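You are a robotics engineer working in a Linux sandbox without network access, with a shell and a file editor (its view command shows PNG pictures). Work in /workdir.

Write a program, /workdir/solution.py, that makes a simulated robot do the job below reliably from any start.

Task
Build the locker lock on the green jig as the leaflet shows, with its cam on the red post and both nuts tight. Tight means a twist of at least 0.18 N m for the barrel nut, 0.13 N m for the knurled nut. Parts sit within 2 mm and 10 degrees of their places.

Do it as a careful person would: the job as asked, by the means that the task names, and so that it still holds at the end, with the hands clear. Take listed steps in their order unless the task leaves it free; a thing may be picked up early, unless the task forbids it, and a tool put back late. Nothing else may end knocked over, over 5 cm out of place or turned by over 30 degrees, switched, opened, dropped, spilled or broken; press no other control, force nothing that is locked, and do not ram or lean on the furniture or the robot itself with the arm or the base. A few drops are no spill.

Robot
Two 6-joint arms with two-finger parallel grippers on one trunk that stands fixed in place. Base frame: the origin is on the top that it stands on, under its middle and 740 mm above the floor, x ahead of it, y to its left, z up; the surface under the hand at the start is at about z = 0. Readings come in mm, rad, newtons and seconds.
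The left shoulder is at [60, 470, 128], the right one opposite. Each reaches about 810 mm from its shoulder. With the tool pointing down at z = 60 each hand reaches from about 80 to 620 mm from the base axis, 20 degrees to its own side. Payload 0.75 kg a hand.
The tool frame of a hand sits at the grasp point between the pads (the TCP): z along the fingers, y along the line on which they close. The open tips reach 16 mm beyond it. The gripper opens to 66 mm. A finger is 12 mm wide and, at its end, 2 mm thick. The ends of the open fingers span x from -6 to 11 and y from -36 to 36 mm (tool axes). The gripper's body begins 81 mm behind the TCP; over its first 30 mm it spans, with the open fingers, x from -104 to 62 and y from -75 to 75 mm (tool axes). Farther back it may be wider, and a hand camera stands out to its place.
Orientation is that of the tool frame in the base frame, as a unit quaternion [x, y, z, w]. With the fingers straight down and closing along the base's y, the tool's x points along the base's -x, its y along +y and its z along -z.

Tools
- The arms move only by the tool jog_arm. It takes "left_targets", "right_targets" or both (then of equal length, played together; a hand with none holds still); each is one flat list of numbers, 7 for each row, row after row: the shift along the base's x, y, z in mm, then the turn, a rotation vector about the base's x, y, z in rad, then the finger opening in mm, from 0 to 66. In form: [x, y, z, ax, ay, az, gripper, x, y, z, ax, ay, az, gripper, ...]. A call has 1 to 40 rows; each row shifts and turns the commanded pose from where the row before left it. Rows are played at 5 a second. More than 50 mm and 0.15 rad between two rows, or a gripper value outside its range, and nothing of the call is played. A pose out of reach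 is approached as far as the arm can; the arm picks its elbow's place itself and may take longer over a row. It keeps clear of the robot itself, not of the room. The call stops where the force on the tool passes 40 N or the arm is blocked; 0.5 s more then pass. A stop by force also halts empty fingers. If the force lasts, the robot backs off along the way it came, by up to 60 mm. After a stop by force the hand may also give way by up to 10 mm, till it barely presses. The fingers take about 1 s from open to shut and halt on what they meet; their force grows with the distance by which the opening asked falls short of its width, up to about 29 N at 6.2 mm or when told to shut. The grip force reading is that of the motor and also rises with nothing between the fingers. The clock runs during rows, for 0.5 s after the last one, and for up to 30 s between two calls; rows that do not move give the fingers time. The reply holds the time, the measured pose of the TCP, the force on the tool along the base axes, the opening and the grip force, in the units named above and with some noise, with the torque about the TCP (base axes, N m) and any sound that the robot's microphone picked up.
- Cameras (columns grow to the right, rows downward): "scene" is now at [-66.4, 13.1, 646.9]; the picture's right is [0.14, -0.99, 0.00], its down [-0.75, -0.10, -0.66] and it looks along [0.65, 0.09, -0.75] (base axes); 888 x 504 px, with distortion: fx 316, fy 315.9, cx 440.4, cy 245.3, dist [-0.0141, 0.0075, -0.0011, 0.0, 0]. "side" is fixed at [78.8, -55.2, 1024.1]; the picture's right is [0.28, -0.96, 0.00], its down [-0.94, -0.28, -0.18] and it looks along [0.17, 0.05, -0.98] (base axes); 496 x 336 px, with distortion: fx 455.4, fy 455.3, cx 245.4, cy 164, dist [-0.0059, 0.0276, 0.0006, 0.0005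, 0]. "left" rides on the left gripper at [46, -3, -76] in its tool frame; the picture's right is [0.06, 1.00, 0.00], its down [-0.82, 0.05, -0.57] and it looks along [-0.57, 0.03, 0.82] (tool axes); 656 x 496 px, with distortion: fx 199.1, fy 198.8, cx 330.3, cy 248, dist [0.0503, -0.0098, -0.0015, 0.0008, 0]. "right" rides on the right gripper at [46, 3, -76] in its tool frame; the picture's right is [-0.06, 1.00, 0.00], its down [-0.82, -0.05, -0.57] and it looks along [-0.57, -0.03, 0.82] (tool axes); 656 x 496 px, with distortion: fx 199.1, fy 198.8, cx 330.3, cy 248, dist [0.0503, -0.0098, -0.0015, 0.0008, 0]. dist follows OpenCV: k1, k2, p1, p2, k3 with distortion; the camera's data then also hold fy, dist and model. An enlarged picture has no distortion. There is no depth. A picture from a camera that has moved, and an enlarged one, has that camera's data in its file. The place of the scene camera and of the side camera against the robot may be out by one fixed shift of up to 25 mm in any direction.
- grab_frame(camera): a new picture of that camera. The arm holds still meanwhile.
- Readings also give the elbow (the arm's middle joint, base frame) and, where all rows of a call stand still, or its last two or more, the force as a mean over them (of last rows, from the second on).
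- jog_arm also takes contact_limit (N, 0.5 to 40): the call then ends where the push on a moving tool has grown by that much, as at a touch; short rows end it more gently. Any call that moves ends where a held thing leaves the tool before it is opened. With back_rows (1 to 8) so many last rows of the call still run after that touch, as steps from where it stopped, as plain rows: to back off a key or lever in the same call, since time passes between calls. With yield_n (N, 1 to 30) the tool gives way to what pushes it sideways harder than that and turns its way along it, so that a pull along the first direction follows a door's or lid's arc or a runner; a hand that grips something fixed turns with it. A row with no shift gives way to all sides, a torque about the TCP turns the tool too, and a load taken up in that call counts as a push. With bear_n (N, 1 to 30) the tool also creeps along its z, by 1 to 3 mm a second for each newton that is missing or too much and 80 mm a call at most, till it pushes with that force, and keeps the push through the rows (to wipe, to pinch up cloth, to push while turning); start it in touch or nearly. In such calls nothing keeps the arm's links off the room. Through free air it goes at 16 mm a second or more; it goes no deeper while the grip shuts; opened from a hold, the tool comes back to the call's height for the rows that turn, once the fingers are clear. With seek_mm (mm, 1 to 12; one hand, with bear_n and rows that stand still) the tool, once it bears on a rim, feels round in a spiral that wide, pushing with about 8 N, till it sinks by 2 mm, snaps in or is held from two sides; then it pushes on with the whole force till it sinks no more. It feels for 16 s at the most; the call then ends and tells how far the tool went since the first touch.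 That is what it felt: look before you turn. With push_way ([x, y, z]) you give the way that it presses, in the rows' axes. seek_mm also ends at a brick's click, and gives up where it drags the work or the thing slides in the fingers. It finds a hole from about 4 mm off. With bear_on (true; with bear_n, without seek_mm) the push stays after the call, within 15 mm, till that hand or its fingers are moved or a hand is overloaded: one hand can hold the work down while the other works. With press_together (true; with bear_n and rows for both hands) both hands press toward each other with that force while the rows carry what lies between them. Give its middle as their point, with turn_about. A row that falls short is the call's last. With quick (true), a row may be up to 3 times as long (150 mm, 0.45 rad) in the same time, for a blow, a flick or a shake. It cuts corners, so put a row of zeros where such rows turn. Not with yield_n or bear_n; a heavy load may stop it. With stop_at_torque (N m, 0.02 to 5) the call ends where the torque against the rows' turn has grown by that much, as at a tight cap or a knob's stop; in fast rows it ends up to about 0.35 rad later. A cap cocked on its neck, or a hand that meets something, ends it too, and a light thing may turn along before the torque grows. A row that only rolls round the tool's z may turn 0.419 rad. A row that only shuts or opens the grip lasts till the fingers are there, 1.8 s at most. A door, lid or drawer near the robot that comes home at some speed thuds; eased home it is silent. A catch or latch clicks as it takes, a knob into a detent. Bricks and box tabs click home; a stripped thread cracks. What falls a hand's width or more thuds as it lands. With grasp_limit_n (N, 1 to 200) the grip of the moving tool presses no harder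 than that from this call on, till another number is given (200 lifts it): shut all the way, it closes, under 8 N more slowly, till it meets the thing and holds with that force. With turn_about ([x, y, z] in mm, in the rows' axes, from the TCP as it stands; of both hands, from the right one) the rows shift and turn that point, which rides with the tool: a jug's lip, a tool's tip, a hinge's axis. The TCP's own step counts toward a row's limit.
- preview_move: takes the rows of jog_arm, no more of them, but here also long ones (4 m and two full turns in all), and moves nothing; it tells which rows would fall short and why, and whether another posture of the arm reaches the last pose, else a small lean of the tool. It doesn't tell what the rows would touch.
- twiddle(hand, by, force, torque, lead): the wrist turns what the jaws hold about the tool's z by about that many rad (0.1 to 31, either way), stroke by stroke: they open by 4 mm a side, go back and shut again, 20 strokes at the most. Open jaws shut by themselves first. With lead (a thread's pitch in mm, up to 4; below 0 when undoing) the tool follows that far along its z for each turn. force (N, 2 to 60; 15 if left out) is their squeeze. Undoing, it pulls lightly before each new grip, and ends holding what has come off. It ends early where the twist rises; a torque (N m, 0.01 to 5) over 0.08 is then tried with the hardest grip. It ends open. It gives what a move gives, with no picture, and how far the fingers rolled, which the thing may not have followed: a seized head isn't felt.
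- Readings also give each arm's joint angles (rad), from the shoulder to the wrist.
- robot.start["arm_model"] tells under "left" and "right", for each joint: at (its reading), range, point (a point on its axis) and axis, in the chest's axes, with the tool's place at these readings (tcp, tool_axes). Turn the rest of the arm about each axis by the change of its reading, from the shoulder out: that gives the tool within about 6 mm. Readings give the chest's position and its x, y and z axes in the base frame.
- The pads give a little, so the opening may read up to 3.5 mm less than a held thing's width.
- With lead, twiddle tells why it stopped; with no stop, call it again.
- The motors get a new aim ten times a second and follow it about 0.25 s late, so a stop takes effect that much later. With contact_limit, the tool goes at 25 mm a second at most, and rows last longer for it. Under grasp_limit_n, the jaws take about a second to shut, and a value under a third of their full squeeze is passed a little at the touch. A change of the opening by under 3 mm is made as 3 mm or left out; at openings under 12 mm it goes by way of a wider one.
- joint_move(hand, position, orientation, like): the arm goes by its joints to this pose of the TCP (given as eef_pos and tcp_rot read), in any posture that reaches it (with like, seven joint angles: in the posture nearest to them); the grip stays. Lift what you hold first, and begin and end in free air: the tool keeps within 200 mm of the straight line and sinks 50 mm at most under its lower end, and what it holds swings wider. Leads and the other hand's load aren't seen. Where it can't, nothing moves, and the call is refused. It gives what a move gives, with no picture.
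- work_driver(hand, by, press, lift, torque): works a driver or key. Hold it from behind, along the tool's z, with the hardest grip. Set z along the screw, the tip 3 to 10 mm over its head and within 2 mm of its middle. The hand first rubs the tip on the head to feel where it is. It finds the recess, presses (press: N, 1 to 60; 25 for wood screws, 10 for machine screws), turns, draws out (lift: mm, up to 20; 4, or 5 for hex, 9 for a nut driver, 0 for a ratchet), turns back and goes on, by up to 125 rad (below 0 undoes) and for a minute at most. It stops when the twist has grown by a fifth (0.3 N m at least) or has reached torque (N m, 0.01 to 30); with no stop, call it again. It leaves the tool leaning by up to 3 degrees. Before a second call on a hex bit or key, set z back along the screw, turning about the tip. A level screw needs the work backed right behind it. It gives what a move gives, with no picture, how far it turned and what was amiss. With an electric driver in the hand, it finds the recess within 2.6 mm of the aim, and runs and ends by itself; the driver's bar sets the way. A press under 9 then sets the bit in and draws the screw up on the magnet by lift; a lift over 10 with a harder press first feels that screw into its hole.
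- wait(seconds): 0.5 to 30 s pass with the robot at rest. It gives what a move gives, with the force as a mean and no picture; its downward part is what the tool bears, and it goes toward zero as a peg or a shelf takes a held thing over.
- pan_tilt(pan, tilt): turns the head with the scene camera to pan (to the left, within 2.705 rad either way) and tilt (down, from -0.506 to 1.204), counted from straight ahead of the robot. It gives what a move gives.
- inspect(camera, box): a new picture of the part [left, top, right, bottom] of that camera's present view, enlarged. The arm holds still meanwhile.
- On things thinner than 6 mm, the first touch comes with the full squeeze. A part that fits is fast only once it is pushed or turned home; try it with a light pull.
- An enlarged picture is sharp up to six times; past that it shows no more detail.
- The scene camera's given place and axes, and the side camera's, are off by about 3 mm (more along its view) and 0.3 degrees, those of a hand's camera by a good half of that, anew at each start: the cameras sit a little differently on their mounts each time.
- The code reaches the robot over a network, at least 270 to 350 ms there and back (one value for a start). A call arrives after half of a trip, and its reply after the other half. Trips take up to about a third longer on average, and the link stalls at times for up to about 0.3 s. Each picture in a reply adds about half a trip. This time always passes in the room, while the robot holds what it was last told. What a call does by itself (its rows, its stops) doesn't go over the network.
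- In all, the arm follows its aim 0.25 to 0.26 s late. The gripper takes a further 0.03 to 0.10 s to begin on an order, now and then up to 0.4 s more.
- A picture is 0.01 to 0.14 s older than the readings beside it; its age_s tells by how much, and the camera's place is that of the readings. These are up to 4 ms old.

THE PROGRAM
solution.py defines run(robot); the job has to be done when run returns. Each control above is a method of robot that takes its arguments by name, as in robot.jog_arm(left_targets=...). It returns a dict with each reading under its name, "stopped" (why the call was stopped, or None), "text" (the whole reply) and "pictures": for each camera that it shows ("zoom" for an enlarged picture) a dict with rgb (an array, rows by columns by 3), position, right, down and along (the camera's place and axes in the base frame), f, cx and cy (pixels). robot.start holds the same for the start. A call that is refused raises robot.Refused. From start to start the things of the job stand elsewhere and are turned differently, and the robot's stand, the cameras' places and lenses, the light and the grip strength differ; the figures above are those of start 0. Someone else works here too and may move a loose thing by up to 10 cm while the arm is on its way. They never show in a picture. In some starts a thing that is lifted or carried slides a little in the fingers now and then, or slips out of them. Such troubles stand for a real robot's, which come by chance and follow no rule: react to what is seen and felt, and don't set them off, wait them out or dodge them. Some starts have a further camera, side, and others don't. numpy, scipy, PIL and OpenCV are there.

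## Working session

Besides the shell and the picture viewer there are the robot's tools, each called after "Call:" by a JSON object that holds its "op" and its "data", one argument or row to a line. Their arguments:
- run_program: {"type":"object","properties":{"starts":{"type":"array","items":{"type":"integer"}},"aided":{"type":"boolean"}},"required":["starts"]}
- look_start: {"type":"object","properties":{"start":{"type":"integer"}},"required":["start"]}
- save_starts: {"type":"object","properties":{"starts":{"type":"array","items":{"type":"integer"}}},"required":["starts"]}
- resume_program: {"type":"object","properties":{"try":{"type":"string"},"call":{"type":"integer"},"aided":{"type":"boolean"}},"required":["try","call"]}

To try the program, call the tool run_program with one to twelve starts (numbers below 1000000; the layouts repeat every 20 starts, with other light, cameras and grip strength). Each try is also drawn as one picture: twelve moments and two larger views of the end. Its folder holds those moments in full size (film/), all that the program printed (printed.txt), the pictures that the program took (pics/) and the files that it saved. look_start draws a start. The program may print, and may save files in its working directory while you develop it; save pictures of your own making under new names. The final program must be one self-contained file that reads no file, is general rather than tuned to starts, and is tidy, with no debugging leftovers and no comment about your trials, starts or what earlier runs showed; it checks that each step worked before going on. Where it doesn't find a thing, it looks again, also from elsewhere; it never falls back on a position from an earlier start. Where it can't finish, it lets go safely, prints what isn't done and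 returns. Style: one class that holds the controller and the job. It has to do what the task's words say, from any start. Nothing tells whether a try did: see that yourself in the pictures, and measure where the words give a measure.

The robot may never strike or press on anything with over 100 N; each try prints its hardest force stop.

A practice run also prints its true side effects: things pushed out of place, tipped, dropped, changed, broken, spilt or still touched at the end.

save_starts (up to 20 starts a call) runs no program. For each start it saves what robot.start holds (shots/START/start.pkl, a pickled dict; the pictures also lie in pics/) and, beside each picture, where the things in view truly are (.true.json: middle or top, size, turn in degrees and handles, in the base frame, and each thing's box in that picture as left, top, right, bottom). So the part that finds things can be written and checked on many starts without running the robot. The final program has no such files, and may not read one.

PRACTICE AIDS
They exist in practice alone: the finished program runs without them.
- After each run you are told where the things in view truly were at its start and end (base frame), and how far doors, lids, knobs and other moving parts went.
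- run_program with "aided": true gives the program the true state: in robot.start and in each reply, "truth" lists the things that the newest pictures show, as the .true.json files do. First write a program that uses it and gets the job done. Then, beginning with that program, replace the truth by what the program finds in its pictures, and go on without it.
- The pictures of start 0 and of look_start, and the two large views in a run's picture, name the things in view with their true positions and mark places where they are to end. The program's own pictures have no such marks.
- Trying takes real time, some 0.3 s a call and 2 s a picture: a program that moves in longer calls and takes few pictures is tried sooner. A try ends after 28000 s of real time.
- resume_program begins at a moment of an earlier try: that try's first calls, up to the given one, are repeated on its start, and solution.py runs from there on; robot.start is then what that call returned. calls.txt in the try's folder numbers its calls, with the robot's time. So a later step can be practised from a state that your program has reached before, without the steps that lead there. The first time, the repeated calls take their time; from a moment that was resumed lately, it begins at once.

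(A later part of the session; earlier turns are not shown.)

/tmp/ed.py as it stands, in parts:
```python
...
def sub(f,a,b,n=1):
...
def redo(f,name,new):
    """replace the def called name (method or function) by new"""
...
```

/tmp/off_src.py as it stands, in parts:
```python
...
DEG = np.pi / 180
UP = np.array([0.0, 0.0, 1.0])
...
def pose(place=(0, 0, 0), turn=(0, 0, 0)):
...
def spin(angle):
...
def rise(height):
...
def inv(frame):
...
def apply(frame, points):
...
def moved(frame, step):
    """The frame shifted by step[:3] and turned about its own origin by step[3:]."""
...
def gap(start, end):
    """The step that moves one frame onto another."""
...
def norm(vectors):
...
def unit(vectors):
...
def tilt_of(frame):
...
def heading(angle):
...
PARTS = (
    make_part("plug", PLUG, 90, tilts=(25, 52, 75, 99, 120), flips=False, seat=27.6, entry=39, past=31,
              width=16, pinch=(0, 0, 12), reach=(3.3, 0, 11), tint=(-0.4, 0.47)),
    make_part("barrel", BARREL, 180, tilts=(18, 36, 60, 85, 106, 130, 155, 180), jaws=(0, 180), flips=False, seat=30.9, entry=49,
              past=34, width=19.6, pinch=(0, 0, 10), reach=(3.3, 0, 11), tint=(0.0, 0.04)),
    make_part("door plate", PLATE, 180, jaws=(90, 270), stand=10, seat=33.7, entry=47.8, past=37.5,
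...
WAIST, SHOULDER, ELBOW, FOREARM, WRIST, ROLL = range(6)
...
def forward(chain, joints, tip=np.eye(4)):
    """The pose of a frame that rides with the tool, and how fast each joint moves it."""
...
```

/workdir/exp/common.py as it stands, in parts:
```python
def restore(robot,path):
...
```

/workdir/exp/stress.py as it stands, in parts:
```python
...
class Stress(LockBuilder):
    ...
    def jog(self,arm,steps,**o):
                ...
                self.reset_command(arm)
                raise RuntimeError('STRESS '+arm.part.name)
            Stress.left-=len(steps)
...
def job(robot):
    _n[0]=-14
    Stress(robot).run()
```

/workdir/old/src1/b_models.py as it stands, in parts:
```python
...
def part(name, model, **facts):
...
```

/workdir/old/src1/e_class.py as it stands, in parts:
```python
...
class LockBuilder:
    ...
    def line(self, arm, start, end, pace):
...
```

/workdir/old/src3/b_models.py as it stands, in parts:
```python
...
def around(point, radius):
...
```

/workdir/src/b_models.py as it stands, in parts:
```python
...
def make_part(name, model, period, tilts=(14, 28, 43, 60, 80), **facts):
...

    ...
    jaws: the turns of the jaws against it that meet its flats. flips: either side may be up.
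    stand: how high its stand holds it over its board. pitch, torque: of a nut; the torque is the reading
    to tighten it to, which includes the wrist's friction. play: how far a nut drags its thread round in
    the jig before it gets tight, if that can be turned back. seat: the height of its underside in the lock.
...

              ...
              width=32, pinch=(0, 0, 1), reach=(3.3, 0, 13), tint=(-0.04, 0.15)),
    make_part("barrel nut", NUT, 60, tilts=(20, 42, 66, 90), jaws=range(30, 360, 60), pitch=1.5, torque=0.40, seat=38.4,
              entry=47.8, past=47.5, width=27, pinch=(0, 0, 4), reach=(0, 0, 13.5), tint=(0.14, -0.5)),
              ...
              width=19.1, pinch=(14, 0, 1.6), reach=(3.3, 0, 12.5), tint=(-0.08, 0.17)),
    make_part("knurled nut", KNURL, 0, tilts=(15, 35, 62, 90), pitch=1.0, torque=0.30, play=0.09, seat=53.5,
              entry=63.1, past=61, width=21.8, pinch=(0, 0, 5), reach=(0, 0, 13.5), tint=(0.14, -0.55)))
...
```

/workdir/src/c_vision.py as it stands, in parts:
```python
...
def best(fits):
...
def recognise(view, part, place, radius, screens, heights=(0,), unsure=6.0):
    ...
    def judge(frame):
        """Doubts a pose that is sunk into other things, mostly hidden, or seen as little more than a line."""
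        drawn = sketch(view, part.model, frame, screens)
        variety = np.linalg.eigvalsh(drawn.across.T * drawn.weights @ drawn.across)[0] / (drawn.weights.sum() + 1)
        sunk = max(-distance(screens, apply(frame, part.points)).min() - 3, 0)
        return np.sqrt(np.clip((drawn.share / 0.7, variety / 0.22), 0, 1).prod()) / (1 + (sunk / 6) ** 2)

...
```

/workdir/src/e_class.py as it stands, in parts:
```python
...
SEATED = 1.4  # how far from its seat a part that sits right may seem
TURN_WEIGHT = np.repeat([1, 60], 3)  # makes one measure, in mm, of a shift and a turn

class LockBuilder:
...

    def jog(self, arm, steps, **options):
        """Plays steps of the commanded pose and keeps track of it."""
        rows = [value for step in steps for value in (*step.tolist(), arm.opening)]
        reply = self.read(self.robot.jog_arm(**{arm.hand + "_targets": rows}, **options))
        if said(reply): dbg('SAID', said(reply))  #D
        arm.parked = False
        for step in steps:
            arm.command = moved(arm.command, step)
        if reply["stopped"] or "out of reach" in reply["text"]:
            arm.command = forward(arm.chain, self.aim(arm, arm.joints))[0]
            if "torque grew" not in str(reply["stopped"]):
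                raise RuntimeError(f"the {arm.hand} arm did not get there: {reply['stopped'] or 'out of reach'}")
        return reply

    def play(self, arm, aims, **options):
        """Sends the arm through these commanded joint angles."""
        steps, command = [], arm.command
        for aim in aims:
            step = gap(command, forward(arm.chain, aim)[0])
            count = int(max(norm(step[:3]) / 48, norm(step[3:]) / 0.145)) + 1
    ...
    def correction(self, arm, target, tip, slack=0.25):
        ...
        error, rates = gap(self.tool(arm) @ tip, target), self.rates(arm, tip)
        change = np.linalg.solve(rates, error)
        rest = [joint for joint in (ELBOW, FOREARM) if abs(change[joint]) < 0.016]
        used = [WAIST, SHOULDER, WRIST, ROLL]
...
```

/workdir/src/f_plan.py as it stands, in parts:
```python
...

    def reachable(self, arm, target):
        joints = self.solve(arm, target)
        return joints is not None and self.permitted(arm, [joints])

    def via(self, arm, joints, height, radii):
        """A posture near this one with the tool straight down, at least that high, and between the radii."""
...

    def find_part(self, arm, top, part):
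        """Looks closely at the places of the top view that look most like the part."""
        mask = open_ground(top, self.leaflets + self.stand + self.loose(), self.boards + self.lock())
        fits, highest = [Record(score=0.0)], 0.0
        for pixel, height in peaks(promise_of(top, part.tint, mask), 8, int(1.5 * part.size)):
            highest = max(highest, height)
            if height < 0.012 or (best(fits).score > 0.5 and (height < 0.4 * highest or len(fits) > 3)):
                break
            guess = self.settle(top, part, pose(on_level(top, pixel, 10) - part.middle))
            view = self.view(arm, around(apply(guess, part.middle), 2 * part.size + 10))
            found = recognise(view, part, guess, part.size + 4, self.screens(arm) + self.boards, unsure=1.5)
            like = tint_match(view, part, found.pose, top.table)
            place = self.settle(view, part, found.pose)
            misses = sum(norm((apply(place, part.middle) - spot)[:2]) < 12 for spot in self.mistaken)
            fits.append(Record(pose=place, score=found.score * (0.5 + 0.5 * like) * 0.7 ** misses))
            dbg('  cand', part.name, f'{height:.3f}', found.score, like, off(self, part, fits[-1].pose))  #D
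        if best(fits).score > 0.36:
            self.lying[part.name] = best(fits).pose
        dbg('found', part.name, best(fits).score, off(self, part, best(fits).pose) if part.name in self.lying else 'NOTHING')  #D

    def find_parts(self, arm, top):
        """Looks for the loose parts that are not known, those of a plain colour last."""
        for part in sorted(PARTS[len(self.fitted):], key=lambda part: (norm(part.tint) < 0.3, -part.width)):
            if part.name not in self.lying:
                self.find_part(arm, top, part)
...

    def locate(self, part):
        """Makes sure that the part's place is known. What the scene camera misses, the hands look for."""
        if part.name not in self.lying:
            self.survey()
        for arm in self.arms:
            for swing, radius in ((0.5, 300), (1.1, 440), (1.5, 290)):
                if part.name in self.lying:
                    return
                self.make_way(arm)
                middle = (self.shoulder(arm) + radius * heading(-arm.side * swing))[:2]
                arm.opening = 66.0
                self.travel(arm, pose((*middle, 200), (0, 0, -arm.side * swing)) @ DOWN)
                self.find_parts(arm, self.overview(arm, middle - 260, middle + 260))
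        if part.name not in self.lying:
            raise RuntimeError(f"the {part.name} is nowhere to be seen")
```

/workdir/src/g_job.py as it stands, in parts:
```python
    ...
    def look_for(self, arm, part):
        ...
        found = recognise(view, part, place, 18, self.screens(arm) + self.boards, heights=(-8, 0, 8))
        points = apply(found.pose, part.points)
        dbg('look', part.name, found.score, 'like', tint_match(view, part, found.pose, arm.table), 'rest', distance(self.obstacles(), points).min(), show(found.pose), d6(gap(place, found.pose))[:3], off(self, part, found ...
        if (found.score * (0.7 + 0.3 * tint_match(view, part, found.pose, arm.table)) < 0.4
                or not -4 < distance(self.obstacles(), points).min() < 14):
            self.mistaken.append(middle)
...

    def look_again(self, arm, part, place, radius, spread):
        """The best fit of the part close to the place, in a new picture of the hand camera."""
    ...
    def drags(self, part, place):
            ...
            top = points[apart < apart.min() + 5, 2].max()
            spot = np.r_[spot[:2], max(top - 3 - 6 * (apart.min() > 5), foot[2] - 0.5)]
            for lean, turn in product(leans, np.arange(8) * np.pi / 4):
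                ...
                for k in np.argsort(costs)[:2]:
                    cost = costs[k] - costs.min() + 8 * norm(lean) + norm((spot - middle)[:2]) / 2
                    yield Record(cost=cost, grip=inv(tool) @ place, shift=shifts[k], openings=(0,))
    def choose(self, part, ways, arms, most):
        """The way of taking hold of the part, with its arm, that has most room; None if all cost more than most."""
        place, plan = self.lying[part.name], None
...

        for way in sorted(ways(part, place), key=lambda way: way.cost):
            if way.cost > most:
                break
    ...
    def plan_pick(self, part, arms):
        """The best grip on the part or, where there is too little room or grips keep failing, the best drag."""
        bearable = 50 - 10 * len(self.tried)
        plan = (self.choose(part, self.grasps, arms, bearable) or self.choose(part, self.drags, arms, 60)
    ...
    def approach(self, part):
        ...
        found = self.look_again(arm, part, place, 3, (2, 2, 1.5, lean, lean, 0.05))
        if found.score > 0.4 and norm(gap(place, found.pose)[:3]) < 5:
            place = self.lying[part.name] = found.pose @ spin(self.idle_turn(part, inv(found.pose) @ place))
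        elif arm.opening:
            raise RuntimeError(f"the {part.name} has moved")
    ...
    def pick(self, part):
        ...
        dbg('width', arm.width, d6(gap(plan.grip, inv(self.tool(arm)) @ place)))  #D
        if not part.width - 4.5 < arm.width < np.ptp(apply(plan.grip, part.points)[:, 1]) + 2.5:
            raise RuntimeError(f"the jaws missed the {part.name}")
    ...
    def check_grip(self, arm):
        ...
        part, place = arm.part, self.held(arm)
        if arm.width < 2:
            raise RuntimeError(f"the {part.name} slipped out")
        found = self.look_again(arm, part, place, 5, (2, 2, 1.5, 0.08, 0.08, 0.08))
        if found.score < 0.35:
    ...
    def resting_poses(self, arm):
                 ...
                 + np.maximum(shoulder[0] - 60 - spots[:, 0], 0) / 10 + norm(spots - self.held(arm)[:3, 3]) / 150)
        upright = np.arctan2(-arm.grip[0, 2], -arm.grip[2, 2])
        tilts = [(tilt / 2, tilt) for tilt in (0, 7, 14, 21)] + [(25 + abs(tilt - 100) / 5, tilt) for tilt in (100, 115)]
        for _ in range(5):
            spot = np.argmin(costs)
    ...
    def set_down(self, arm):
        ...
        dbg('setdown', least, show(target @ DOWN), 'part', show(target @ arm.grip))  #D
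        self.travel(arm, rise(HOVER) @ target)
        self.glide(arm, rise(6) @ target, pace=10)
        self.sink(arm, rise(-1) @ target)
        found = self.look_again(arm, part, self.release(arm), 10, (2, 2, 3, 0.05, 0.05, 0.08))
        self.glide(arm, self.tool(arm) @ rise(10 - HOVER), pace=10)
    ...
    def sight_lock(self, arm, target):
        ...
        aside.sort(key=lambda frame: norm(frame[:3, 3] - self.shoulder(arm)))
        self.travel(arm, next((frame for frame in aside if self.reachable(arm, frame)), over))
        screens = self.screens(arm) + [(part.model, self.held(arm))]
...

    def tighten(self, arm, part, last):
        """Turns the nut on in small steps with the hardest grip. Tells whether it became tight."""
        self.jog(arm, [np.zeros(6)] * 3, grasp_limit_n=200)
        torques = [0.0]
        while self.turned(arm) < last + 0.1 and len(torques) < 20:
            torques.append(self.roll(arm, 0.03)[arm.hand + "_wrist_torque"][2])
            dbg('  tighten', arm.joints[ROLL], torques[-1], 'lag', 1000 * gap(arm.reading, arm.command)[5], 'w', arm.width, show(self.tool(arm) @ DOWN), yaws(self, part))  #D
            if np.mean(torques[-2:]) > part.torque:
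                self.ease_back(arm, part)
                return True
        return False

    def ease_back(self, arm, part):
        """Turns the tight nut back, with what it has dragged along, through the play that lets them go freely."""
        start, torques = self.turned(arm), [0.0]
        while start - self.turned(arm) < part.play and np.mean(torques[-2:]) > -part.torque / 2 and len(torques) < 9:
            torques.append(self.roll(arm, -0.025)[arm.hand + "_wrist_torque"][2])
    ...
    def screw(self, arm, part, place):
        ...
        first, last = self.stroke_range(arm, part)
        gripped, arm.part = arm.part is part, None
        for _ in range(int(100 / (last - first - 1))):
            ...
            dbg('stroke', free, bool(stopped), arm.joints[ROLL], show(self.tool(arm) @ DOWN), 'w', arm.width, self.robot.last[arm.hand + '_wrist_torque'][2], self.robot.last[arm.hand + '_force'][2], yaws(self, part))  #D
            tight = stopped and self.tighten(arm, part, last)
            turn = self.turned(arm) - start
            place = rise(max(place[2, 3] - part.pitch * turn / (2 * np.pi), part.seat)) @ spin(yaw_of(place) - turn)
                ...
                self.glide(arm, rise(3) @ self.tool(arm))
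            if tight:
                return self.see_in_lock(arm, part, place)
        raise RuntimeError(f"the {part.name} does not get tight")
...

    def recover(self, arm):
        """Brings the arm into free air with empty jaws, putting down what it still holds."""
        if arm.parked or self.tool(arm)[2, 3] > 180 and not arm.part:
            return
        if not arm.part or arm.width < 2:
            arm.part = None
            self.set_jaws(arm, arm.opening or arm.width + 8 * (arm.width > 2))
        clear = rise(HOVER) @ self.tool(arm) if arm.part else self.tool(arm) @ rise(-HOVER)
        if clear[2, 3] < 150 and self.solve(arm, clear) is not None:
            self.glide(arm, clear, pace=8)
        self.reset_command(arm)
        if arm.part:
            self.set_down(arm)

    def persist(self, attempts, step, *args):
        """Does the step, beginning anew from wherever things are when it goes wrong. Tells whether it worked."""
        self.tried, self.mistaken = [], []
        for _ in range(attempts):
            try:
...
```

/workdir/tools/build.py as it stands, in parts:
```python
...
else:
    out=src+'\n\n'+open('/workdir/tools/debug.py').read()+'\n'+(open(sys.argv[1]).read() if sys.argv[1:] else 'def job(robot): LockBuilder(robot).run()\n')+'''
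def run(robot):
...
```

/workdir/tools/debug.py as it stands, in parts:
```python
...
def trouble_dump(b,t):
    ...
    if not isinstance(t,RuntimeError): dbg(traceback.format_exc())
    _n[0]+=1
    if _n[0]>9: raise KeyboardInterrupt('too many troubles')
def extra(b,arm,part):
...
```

```bash
cd /workdir && n=$(grep -m1 "STRESS DROP barrel" runs/025_start7/debug.txt | sed -E 's/\[([0-9]+).*/\1/'); tools/g 025_start7 $n $((n+230)) | grep -E "barrel|TROUBLE|width|setdown" | grep -v -E "nut|again|search" | cut -c1-165 | head -42; for s in 19 2 5; do grep -B2 "TROUBLE.*not where" runs/025_start$s/debug.txt | grep look | head -1| cut -c1-200; done
```

```text
[107] STRESS DROP barrel [32.92 -37.3 64.8] yaw 35.3 lean [-0.1 -0.2]
[109] TROUBLE STRESS barrel
[144] found barrel 0.43 off [6.6 -3.6 0.3] tilt 108/107 yaw -47/-159.0
[146] plan barrel right 0.68 open 0 pitch 107.5 tool [28.4 -7. 49.4] yaw 90.0 lean [0. -0.] [12.2 -29.5 0.]
[149] look barrel 0.44 like 0.8 rest -3.9 [24.9 -1.4 17.1] yaw -29.6 lean [23.1 -49.5] [0.0 1.6 -5.6] off [6.6 -2. -5.4] tilt 107/107 yaw -30/-159.0
[149] plan barrel right 0.05 open 0 pitch 107.5 tool [28.4 -5.4 43.7] yaw 90.0 lean [-0. -0.] [12.2 -29.5 0.]
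[158] plan barrel right 38.35 open 33.6 pitch 58.0 tool [42.0 -34.5 25.0] yaw 113.0 lean [29.6 -33.3] 
[160] look barrel 0.52 like 0.7 rest -1.0 [32.2 -19.3 24.0] yaw 120.7 lean [-0.5 1.2] [-0.1 0.3 3.2] off [5. -1.6 -1.4] tilt 179/180 yaw 121/-168.0
[160] plan barrel right 0.75 open 0 pitch 178.7 tool [29.8 -17. 31.2] yaw 135.0 lean [0. -0.] [22.6 -22.6 0.]
[162] look barrel 0.66 like 0.9 rest -0.3 [32.9 -20.8 24.7] yaw 176.2 lean [-0.5 0.5] [0.7 -1.4 0.6] off [5.7 -3.2 -0.7] tilt 179/180 yaw 176/-168.0
[162] plan barrel right 0.56 open 0 pitch 179.2 tool [30.6 -18.4 31.8] yaw 135.0 lean [0. -0.] [22.6 -22.6 0.]
[172] plan barrel right 1.20 open 0 pitch 178.6 tool [43.2 -34.3 31.6] yaw 180.0 lean [0. -0.] [29.5 -12.2 0.]
[174] look barrel 0.69 like 0.9 rest -0.9 [51.8 -40.3 24.0] yaw 10.7 lean [-1. -0.2] [5.2 -5.9 -0.4] off [4.9 -4.4 -1.4] tilt 179/180 yaw 11/-167.0
[174] plan barrel right 0.03 open 0 pitch 179.0 tool [48.5 -40.3 31.2] yaw 180.0 lean [0. -0.] [32. 0. 0.]
[185] plan barrel right 1.21 open 0 pitch 177.6 tool [69.0 -42.3 32.1] yaw -135.0 lean [0. 0.] [18.4 -7.6 0.]
[187] look barrel 0.62 like 1.0 rest -0.3 [77.0 -38.6 19.1] yaw -147.6 lean [-29.2 -3.7] [5.6 1.3 -5.6] off [5. -4.9 -0.1] tilt 149/149 yaw -148/-169.0
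[187] plan barrel right 2.14 open 0 pitch 149.0 tool [74.7 -40.9 15.2] yaw -135.0 lean [0. 0.] [20. 0. 0.]
[203] plan barrel right 3.45 open 0 pitch 147.8 tool [93.0 -41.3 28.1] yaw -135.0 lean [-0. 0.] [20. 0. 0.]
[205] look barrel 0.68 like 0.9 rest -0.5 [89.9 -34.1 16.4] yaw 163.8 lean [-0.6 -0.5] [1.3 4.8 -2.3] off [5.4 -6.4 -1.] tilt 179/179 yaw 164/-173.0
[205] plan barrel right 1.29 open 0 pitch 179.2 tool [86.6 -34.1 23.5] yaw 180.0 lean [0. -0.] [20. 0. 0.]
[207] look barrel 0.69 like 0.9 rest -0.3 [89.8 -34.2 16.6] yaw -40.1 lean [-0.7 -0.1] [-0.0 -0.1 0.1] off [5.3 -6.5 -0.8] tilt 179/179 yaw -40/-173.0
[207] plan barrel right 0.00 open 0 pitch 179.3 tool [86.5 -34.2 23.7] yaw 180.0 lean [0. -0.] [20. 0. 0.]
[216] TROUBLE the barrel does not come into the open
[228] TROUBLE the right arm did not get there: stopped in row 3 (right hand): the force on the tool passed its limit at 40 N (the readings are from after the stop); 
[234] DUMP barrel clock 510.50
[234] plan barrel right 0.07 open 0 pitch 177.4 tool [104.6 -31.6 24.3] yaw 45.0 lean [-0. -0.] [20. 0. 0.]
[236] look barrel 0.08 like 0.6 rest 0.9 [101.6 -38.3 0.9] yaw 108.1 lean [0. -0.] [-0.6 -4.3 -16.0] off [76.2 116.3 0.4] tilt 0/0 yaw 108/-42.0 WRONG
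[236] TROUBLE the barrel is not where it was
[260] found barrel 0.64 off [1.8 -3.6 -0.5] tilt 0/0 yaw -134/-42.0
[262] plan barrel right 0.57 open 33.6 pitch 0.0 tool [29.5 -155.8 21.0] yaw 45.8 lean [-0.1 0.2] 
[265] look barrel 0.73 like 0.9 rest 0.1 [27.6 -157.7 0.2] yaw 46.8 lean [-0.2 -0.2] [0.3 0.4 0.1] off [2.2 -3.2 -0.3] tilt 0/0 yaw 47/-42.0
[265] plan barrel right 0.04 open 33.6 pitch 0.0 tool [29.8 -155.4 21.2] yaw 46.8 lean [-0.2 -0.2] 
[270] width 18.70 [-0.7 0.5 -0.0 0.0 -0.6 -0.0]
[293] inserted barrel [0.09 -0.5 30.9] yaw -0.1 lean [0.1 0.3]
[296] RELEASED barrel [-0.01 -0.4 30.8] yaw -1.1 lean [-0.6 0.1] off [6.4 -2.9 -0.7] tilt 1/0 yaw -1/-91.0
[308] width 43.20 [0.2 0.1 -0.9 -0.8 -0.6 -0.2]
[313] TROUBLE STRESS door plate
[160] look barrel 0.35 like 0.92 rest 10.57 [158.53 103.81  28.91] yaw -164.9 lean [-44.5  -2.9] [17.39 -0.86 28.9 ] off [ -0.4 -56.2  14.6] tilt 129/0 yaw -165/56.0 WRONG
[106] look barrel 0.11 like 0.79 rest 7.11 [73.92 76.64 15.11] yaw 168.9 lean [ 0. -0.] [  5.78 -14.94  15.11] off [-38.8 -94.9  14.6] tilt 0/0 yaw 169/-1.0 WRONG
[130] look plug 0.39 like 0.95 rest 4.78 [32.89 38.01 34.82] yaw 119.4 lean [46.4  6.4] [-23.41  -6.75  16.38] off [-5.8  1.3  8.7] tilt 125/90 yaw 119/-81.0
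```

```bash
cd /workdir && cat > /tmp/e.py <<'EOF'
exec(open('/workdir/tools/ed.py').read())
# 1 holding
sub('e_class.py','''        if reply["stopped"] or "out of reach" in reply["text"]:
''','''        if arm.part and ("left the tool" in reply["text"] or arm.width < arm.part.width - PADS):
            dropped, arm.part = arm.part, None
            arm.command = forward(arm.chain, self.aim(arm, arm.joints))[0] if reply["stopped"] else arm.command
            raise RuntimeError(f"the {dropped.name} slipped out of the fingers")
        if reply["stopped"] or "out of reach" in reply["text"]:
''')
redo('e_class.py','jog','''
    def jog(self, arm, steps, **options):
        """Plays steps of the commanded pose and keeps track of it."""
        rows = [value for step in steps for value in (*step.tolist(), arm.opening)]
        reply = self.read(self.robot.jog_arm(**{arm.hand + "_targets": rows}, **options))
        if said(reply): dbg('SAID', said(reply))  #D
        stopped = reply["stopped"] or ("out of reach" if "out of reach" in reply["text"] else "")
        arm.parked = False
        for step in steps:
            arm.command = moved(arm.command, step)
        if stopped:
            arm.command = forward(arm.chain, self.aim(arm, arm.joints))[0]
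        if arm.part and ("left the tool" in stopped or arm.width < arm.part.width - PADS):
            part, arm.part = arm.part, None
            raise RuntimeError(f"the {part.name} slipped out of the fingers")
        if stopped and "torque grew" not in stopped:
            raise RuntimeError(f"the {arm.hand} arm did not get there: {stopped}")
        return reply
''')
sub('e_class.py','TURN_WEIGHT = ','''PADS = 3.5  # how much less than a held part's width the opening may read
ROLL_FRICTION = 0.05  # the wrist's own share of a torque reading, in N m
TURN_WEIGHT = ''')
sub('g_job.py','part.width - 4.5 < arm.width','part.width - PADS < arm.width')
sub('g_job.py','''        if arm.width < 2:
            raise RuntimeError(f"the {part.name} slipped out")
''','')
redo('g_job.py','recover','''
    def recover(self, arm):
        """Brings the arm into free air with empty jaws, putting down what it still holds."""
        tool = self.tool(arm)
        if arm.parked or tool[2, 3] > 180 and not arm.part:
            return
        ways = [UP, unit(UP / 2 + unit((tool - arm.base)[:3, 3] * (1, 1, 0)))]
        if not arm.part:
            self.set_jaws(arm, arm.opening or arm.width + 8 * (arm.width > 2))
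            ways.insert(0, -tool[:3, 2])
        for way in ways if tool[2, 3] < 120 else ():
            if self.reachable(arm, pose(HOVER * way) @ tool):
                self.glide(arm, pose(HOVER * way) @ tool, pace=8)
                break
        self.reset_command(arm)
        if arm.part:
            self.set_down(arm)
''')
# 2,3 set down
sub('g_job.py','''        upright = np.arctan2(-arm.grip[0, 2], -arm.grip[2, 2])
        tilts = [(tilt / 2, tilt) for tilt in (0, 7, 14, 21)] + [(25 + abs(tilt - 100) / 5, tilt) for tilt in (100, 115)]
''','''        costs += sum(20 * (norm((spots - tried[:3, 3])[:, :2]) < 60) for _, tried in self.tried)
        upright = np.arctan2(-arm.grip[0, 2], -arm.grip[2, 2])
        topple = np.arctan2(part.points[:, 1].max(), part.middle[2]) / DEG
        tilts = [(15 * share, share * topple) for share in (0, 0.23, 0.46, 0.7)] + [(30, 100), (33, 115)]
''')
sub('g_job.py','''        self.travel(arm, rise(HOVER) @ target)
        self.glide(arm, rise(6) @ target, pace=10)
        self.sink(arm, rise(-1) @ target)
''','''        self.tried.append((arm, target))
        self.travel(arm, rise(HOVER) @ target)
        self.glide(arm, rise(6) @ target, pace=7)
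        self.sink(arm, rise(-1) @ target)
        self.tried = []
''')
# 4 boards
sub('g_job.py','''        points = apply(found.pose, part.points)
        dbg('look\'''','''        points = apply(found.pose, part.points)
        self.boards = [(BOARD, self.sight_board(arm, frame, points)) for _, frame in self.boards]
        dbg('look\'''')
sub('g_job.py','or not -4 < distance(','or not -8 < distance(')
sub('g_job.py','''    def look_again(self''','''    def sight_board(self, arm, frame, points):
        """The board's pose, set right by the hand camera if the points lie low beside it."""
        if points[:, 2].min() < BOARD.height - 2 and distance([(BOARD, frame)], points).min() < 18:
            view = self.view(arm, apply(frame, BOARD.points))
            found = search(view, BOARD, [frame], 7, (5, 5, 0.5, 0.002, 0.002, 0.03), self.screens(arm))
            dbg('sight board', found.score, d6(gap(frame, found.pose))); snap('board', view, [(BOARD, found.pose)], self.screens(arm))  #D
            if found.score > 0.45:
                return found.pose
        return frame

    def look_again(self''')
# 5 mistaken
redo('f_plan.py','find_part','''
    def find_part(self, arm, top, part):
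        """Looks closely at the places of the top view that look most like the part.

        Of those that fit, a place that has proved wrong before counts for less.
        """
        mask = open_ground(top, self.leaflets + self.stand + self.loose(), self.boards + self.lock())
        fits, highest = [Record(score=0.0)], 0.0
        for pixel, height in peaks(promise_of(top, part.tint, mask), 8, int(1.5 * part.size)):
            highest = max(highest, height)
            if height < 0.012 or (best(fits).score > 0.5 and (height < 0.4 * highest or len(fits) > 3)):
                break
            guess = self.settle(top, part, pose(on_level(top, pixel, 10) - part.middle))
            view = self.view(arm, around(apply(guess, part.middle), 2 * part.size + 10))
            found = recognise(view, part, guess, part.size + 4, self.screens(arm) + self.boards, unsure=1.5)
            like = tint_match(view, part, found.pose, top.table)
            place, score = self.settle(view, part, found.pose), found.score * (0.5 + 0.5 * like)
            misses = sum(norm((apply(place, part.middle) - spot)[:2]) < 12 for spot in self.mistaken)
            fits.append(Record(pose=place, score=score * (score > 0.36 + 0.04 * min(misses, 3)) * 0.7 ** misses))
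            dbg('  cand', part.name, f'{height:.3f}', found.score, like, off(self, part, fits[-1].pose))  #D
        if best(fits).score:
            self.lying[part.name] = best(fits).pose
        dbg('found', part.name, best(fits).score, off(self, part, best(fits).pose) if part.name in self.lying else 'NOTHING')  #D
''')
# 6 variety
sub('c_vision.py','''        sunk = max(-distance(screens''','''        flat = part.model.height < 5
        sunk = max(-distance(screens''')
sub('c_vision.py','(drawn.share / 0.7, variety / 0.22), 0, 1).prod()) / (1 + (sunk / 6) ** 2)','(drawn.share / 0.7, variety / 0.22 if flat else 1), 0, 1).prod()) / (1 + (sunk / 6) ** 2)')
sub('c_vision.py','mostly hidden, or seen as little more than a line.','mostly hidden, or that shows a flat part as a mere line.')
# 7 costs
sub('g_job.py','''        for way in sorted(ways(part, place), key=lambda way: way.cost):
            if way.cost > most:''','''        ways = sorted(ways(part, place), key=lambda way: way.cost)
        most += ways[0].cost if ways else 0
        for way in ways:
            if way.cost > most:''')
sub('g_job.py','"""The way of taking hold of the part, with its arm, that has most room; None if all cost more than most."""','"""The best way of taking hold of the part, with its arm; None if the lack of room adds most to its cost."""')
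sub('g_job.py','bearable = 50 - 10 * len(self.tried)','bearable = 46 - 10 * len(self.tried)')
sub('g_job.py','cost = costs[k] - costs.min() + 8','cost = costs[k] + 8')
# 8
sub('g_job.py','top - 3 - 6 * (apart.min() > 5)','top - 3 - 1.5 * (apart.min() > 5)')
# 9
sub('g_job.py','''        if found.score > 0.4 and norm(gap(place, found.pose)[:3]) < 5:
            place = self.lying[part.name] = found.pose @ spin(self.idle_turn(part, inv(found.pose) @ place))
''','''        seen = found.pose @ spin(self.idle_turn(part, inv(found.pose) @ place))
        shift = apply(seen - place, part.middle)
        if found.score > 0.35 and norm(shift) < 5:
            place = self.lying[part.name] = seen if norm(gap(place, seen)[3:]) < 0.2 else pose(shift) @ place
''')
sub('e_class.py','''        change = np.linalg.solve(rates, error)
''','''        if norm(error * TURN_WEIGHT) > 45:
            raise RuntimeError(f"the {arm.hand} hand is far from where it should be")
        change = np.linalg.solve(rates, error)
''')
# 11 tighten
sub('b_models.py','torque=0.40','torque=0.18'); sub('b_models.py','torque=0.30','torque=0.13')
sub('b_models.py','''pitch, torque: of a nut; the torque is the reading
    to tighten it to, which includes the wrist's friction. play''','''pitch, torque: a nut's thread and the least twist
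    at which it is tight, in N m. play''')
redo('g_job.py','tighten','''
    def tighten(self, arm, part, last):
        """Turns the nut on in small steps with the hardest grip, and tells how sure it is to be tight.

        That is 1 at about twice the twist that it needs, and a half if the jaws slip round it at an ample twist.
        """
        self.jog(arm, [np.zeros(6)] * 3, grasp_limit_n=200)
        torques, most = [0.0] * 3, 0.0
        while self.turned(arm) < last + 0.1 and len(torques) < 22 and np.mean(torques[-4:]) > most - 0.05:
            torques.append(self.roll(arm, 0.03)[arm.hand + "_wrist_torque"][2] - ROLL_FRICTION)
            most = max(most, np.mean(torques[-4:]))
            dbg('  tighten', arm.joints[ROLL], torques[-1] + ROLL_FRICTION, 'lag', 1000 * gap(arm.reading, arm.command)[5], 'w', arm.width, show(self.tool(arm) @ DOWN), yaws(self, part))  #D
            if np.mean(torques[-2:]) > 1.9 * part.torque:
                return 1.0
        return 0.5 * (most > 1.15 * part.torque)
''')
sub('g_job.py','np.mean(torques[-2:]) > -part.torque / 2 and','np.mean(torques[-2:]) > -part.torque and')
sub('g_job.py','gripped, arm.part = arm.part is part, None','gripped, arm.part, tight = arm.part is part, None, 0.0')
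sub('g_job.py','''            tight = stopped and self.tighten(arm, part, last)
''','''            tight = tight + self.tighten(arm, part, last) if stopped else 0.0
            if tight >= 1:
                self.ease_back(arm, part)
''')
sub('g_job.py','            if tight:\n','            if tight >= 1:\n')
# 12
redo('f_plan.py','locate','''
    def locate(self, part):
        """Makes sure that the part's place is known. What the scene camera misses, the hands look for."""
        if part.name not in self.lying:
            self.survey()
        for arm in self.arms:
            stations = [(np.array([85, 45 * arm.side, 110]), 1.5)] + [
                (self.shoulder(arm) * (1, 1, 0) + radius * heading(-arm.side * swing) + 200 * UP, swing)
                for swing, radius in ((1.5, 290), (1.1, 440), (0.5, 300))]
            for place, swing in stations:
                station = pose(place, (0, 0, -arm.side * swing)) @ DOWN
                if part.name not in self.lying and self.reachable(arm, station):
                    self.make_way(arm)
                    arm.opening = 66.0
                    self.travel(arm, station)
                    self.find_parts(arm, self.overview(arm, place[:2] - 260, place[:2] + 260))
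        if part.name not in self.lying:
            raise RuntimeError(f"the {part.name} is nowhere to be seen")
''')
redo('f_plan.py','reachable','''
    def reachable(self, arm, target):
        joints = self.solve(arm, target)
        return joints is not None and self.crowding(arm, [joints])[1] > 0 and self.permitted(arm, [joints])
''')
EOF
python /tmp/e.py; python tools/build.py; grep -E "STRESS DROP drive|TROUBLE" runs/025_start18/debug.txt | head -4; ls runs/025_start18/*.pkl | head -20; grep "cand drive" runs/025_start18/debug.txt | grep -v WRONG | tail -5
```

```text
1869 lines
END: KeyboardInterrupt: smoke ok
[225] TROUBLE STRESS door plate
[470] STRESS DROP drive washer [-0.   -0.89 65.51] yaw -0.3 lean [0.2 0.4]
[472] TROUBLE STRESS drive washer
[575] TROUBLE the drive washer is nowhere to be seen
runs/025_start18/barrel.pkl
runs/025_start18/barrel_nut.pkl
runs/025_start18/door_plate.pkl
runs/025_start18/drive_washer.pkl
runs/025_start18/large_washer.pkl
runs/025_start18/log.pkl
runs/025_start18/plug.pkl
runs/025_start18/t1032.pkl
runs/025_start18/t1134.pkl
runs/025_start18/t1233.pkl
runs/025_start18/t1334.pkl
runs/025_start18/t1434.pkl
runs/025_start18/t1533.pkl
runs/025_start18/t225.pkl
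runs/025_start18/t472.pkl
runs/025_start18/t575.pkl
runs/025_start18/t675.pkl
runs/025_start18/t776.pkl
runs/025_start18/t826.pkl
runs/025_start18/t932.pkl
[48]   cand drive washer 0.239 0.77 0.99 off [ 5.6 -1.6  0.1] tilt 0/0 yaw -2/-93.0
[49]   cand drive washer 0.110 0.78 0.99 off [ 5.6 -1.6  0.1] tilt 0/0 yaw -2/-93.0
[50]   cand drive washer 0.102 0.78 0.99 off [ 5.7 -1.7  0.1] tilt 0/0 yaw -3/-93.0
[248]   cand drive washer 0.242 0.77 0.99 off [ 5.6 -1.6  0.1] tilt 0/0 yaw -2/-93.0
```

```bash
cd /workdir && sed -i 's/self.crowding(arm, \[joints\])\[1\] > 0 and self.permitted/self.crowding(arm, [joints])[1] > -2 and self.permitted/' src/f_plan.py && cat >> tools/off.py <<'EOF'
class Fake:
    class Refused(Exception): pass
    def preview_move(s,**k): return {'text':''}
EOF
cat > /tmp/t4.py <<'EOF'
exec(open('/workdir/tools/off.py').read())
import time
b=restore(None,'025_start18/t575'); b.robot=Fake(); b.tried=[]
def pl(part,T,label):
    b.lying[part.name]=T; t=time.time()
    try: p=b.plan_pick(part,b.arms); print(label,p.arm.hand,round(p.cost,1),'open',p.openings[0],'pitch',round(tilt_of(p.grip@DOWN)/DEG),show(p.target@DOWN),p.shift,round(time.time()-t,1)); return p
    except RuntimeError as e: print(label,e,round(time.time()-t,1))
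for xy in ((18,19),(-20,22),(25,30),(0,26)): pl(PARTS[5],pose((*xy,8)),f'drive {xy}')
pl(PARTS[7],pose((18,22,8)),'knurl'); pl(PARTS[4],pose((-22,22,8)),'nut');
b=restore(None,'025_start18/barrel'); b.robot=Fake(); b.tried=[]
for part,tilt in ((PARTS[1],111),(PARTS[1],180),(PARTS[0],99),(PARTS[4],90),(PARTS[7],90)):
  for yaw in (0,2,4):
    T=spin(yaw)@pose(turn=(0,tilt*DEG,0)); T=pose((-60,-120,-apply(T,part.points)[:,2].min()))@T
    p=pl(part,T,f'{part.name} {tilt}'); b.lying.pop(part.name)
    a=p.arm; a.part=part; a.grip=p.grip; a.width=part.width-1; a.joints=b.solve(a,rise(40)@p.target)
    o=sorted(b.resting_poses(a),key=lambda o:o[0]); print('    rest',sorted({(round(tilt_of(t@a.grip)/DEG),round(tilt_of(t@DOWN)/DEG),round(apply(t@a.grip,part.points)[:,2].min())) for c,t in o})); a.part=None
EOF
python /tmp/t4.py
```

```text
drive (18, 19) left 22.0 open 0 pitch 37 [32.9 19.3 23.4] yaw -90.0 lean [24.5 24.5] [32.  0.  0.] 2.3
drive (-20, 22) left 13.0 open 0 pitch 37 [-29.7  18.7  20.2] yaw -90.0 lean [-34.7   0. ] [-32.   0.   0.] 1.5
drive (25, 30) left 16.4 open 0 pitch 20 [36.5 26.8 24.3] yaw -90.0 lean [13.9 13.9] [32.  0.  0.] 2.1
drive (0, 26) there is no room to get at the drive washer 2.8
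knurl left 18.0 open 0 pitch 37 [33.2 22.3 29.8] yaw -90.0 lean [24.5 24.5] [22.63 22.63  0.  ] 2.6
nut left 9.0 open 0 pitch 37 [-31.7  18.7  23.2] yaw -90.0 lean [-34.7   0. ] [-32.   0.   0.] 0.7
barrel 111 right 19.7 open 0 pitch 111 [ -52.1 -116.7   41.9] yaw 90.0 lean [ 0. -0.] [-32.   0.   0.] 0.4
    rest []
barrel 111 right 13.0 open 0 pitch 111 [ -63.3 -109.5   41.9] yaw 90.0 lean [-0. -0.] [-32.   0.   0.] 0.3
    rest [(99, 13, 0), (113, 2, 0)]
barrel 111 right 12.7 open 0 pitch 111 [ -65.2 -122.7   41.9] yaw 90.0 lean [-0. -0.] [-32.   0.   0.] 0.4
    rest [(98, 17, 0), (110, 2, 0)]
barrel 180 right 19.6 open 0 pitch 180 [ -66.9 -116.7   29.9] yaw 90.0 lean [-0. -0.] [-32.   0.   0.] 1.1
    rest []
barrel 180 right 19.6 open 0 pitch 180 [ -66.9 -116.7   29.9] yaw 90.0 lean [-0. -0.] [-32.   0.   0.] 1.1
    rest []
barrel 180 right 19.6 open 0 pitch 180 [ -66.9 -116.7   29.9] yaw 90.0 lean [ 0. -0.] [-32.   0.   0.] 1.1
    rest []
plug 99 there is no room to get at the plug 1.8Traceback (most recent call last):
  File "/tmp/t4.py", line 14, in <module>
    p=pl(part,T,f'{part.name} {tilt}'); b.lying.pop(part.name)
                                        ~~~~~~~~~~~^^^^^^^^^^^
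KeyError: 'plug'
```

```bash
cd /workdir && sed -i 's/(-60,-120,/(-110,30,/; /^for xy/d; /^pl(PARTS\[7\]/d' /tmp/t4.py && python /tmp/t4.py
```

```text
barrel 111 left 41.4 open 33.6 pitch 85 [-96.1  30.   21.8] yaw -180.0 lean [25.1  0. ] [0. 0. 0.] 0.4
    rest [(42, 43, 0), (100, 15, 0), (115, 30, 0)]
barrel 111 left 40.2 open 33.6 pitch 85 [-115.8   42.6   21.8] yaw -65.4 lean [-10.5  22.8] [0. 0. 0.] 0.5
    rest [(42, 43, 0), (100, 15, 0), (115, 30, 0)]
barrel 111 right 30.8 open 33.6 pitch 72 [-120.5   17.9   20.5] yaw 49.2 lean [-23.6 -27.3] [0. 0. 0.] 0.2
    rest [(27, 45, 0), (42, 30, 0), (100, 28, 0), (115, 43, 0)]
barrel 180 left 62.9 open 33.6 pitch 160 [-113.5   30.    17.3] yaw 0.0 lean [-19.6   0. ] [0. 0. 0.] 0.4
    rest [(115, 45, 0)]
barrel 180 right 62.9 open 33.6 pitch 160 [-106.    21.2   15.1] yaw -65.4 lean [  8.2 -17.8] [0. 0. 0.] 0.5
    rest [(115, 45, 0)]
barrel 180 left 60.6 open 33.6 pitch 140 [-114.5   24.8   15.5] yaw 49.2 lean [-24.1 -27.9] [0. 0. 0.] 0.1
    rest [(100, 40, 0), (115, 25, 0)]
plug 99 left 31.4 open 30 pitch 72 [-93.4  30.   18.7] yaw 180.0 lean [26.  0.] [0. 0. 0.] 0.9
    rest [(21, 51, 0), (100, 28, 0), (115, 43, 0)]
plug 99 left 29.4 open 30 pitch 72 [-116.9   45.1   18.7] yaw -65.4 lean [-10.8  23.7] [0. 0. 0.] 0.4
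    rest [(21, 51, 0), (100, 28, 0), (115, 43, 0)]
plug 99 left 29.7 open 30 pitch 65 [-121.6   16.6   18.1] yaw 49.2 lean [-20.9 -24.2] [0. 0. 0.] 0.3
    rest [(14, 51, 0), (21, 44, 0), (100, 35, 0), (115, 50, 0)]
barrel nut 90 left 30.9 open 36 pitch 65 [-97.6  35.5  23. ] yaw -6.8 lean [24.2 26. ] [0. 0. 0.] 0.4
    rest [(18, 47, 0), (36, 29, 0), (54, 11, 0), (100, 35, 0), (115, 50, 0)]
barrel nut 90 left 30.6 open 36 pitch 58 [-120.2   40.4   22. ] yaw 105.8 lean [-34.7  17.5] [0. 0. 0.] 0.2
    rest [(18, 40, 0), (36, 22, 0), (54, 4, 0), (100, 42, 0)]
barrel nut 90 left 33.0 open 36 pitch 65 [-114.   17.   23.] yaw -137.6 lean [  3.8 -35.3] [0. 0. 0.] 0.7
    rest [(18, 47, 0), (36, 29, 0), (54, 11, 0), (100, 35, 0), (115, 50, 0)]
knurled nut 90 left 28.4 open 35.8 pitch 65 [-96.6  32.8  21.5] yaw -3.3 lean [24.2 13.4] [0. 0. 0.] 1.2
    rest [(16, 49, 0), (31, 34, 0), (47, 18, 0), (100, 35, 0), (115, 50, 0)]
knurled nut 90 left 26.0 open 35.8 pitch 58 [-116.1   43.4   20.8] yaw -65.4 lean [-12.6  27.6] [0. 0. 0.] 0.5
    rest [(16, 42, 0), (31, 27, 0), (47, 11, 0), (100, 42, 0)]
knurled nut 90 right 25.5 open 35.8 pitch 50 [-120.4   17.9   19.3] yaw 49.2 lean [-24.1 -27.9] [0. 0. 0.] 0.4
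    rest [(0, 50, 0), (16, 34, 0), (31, 19, 0), (47, 3, 0), (100, 50, 0)]
```

```bash
cd /workdir && python - <<'EOF'
s=open('tools/debug.py').read()
s=s.replace("    _n[0]+=1\n    if _n[0]>9:","    _n[0]+='STRESS' not in str(t)\n    _n[0]+='nowhere' in str(t)\n    if _n[0]>6:")
open('tools/debug.py','w').write(s)
s=open('exp/stress.py').read().replace("    _n[0]=-14\n","")
s=s.replace("raise RuntimeError('STRESS '+arm.part.name)","name,arm.part=arm.part.name,None\n                raise RuntimeError('STRESS '+name)")
s+='''
_print=print
def print(*a,**k):
    if k or 'STRESS' not in a[0]: _print(*([a[0][:90]] if not k else a),**k)
'''
open('exp/stress.py','w').write(s)
EOF
echo "drop=0.5" > flags; python tools/build.py exp/stress.py
```

```text
1903 lines
```

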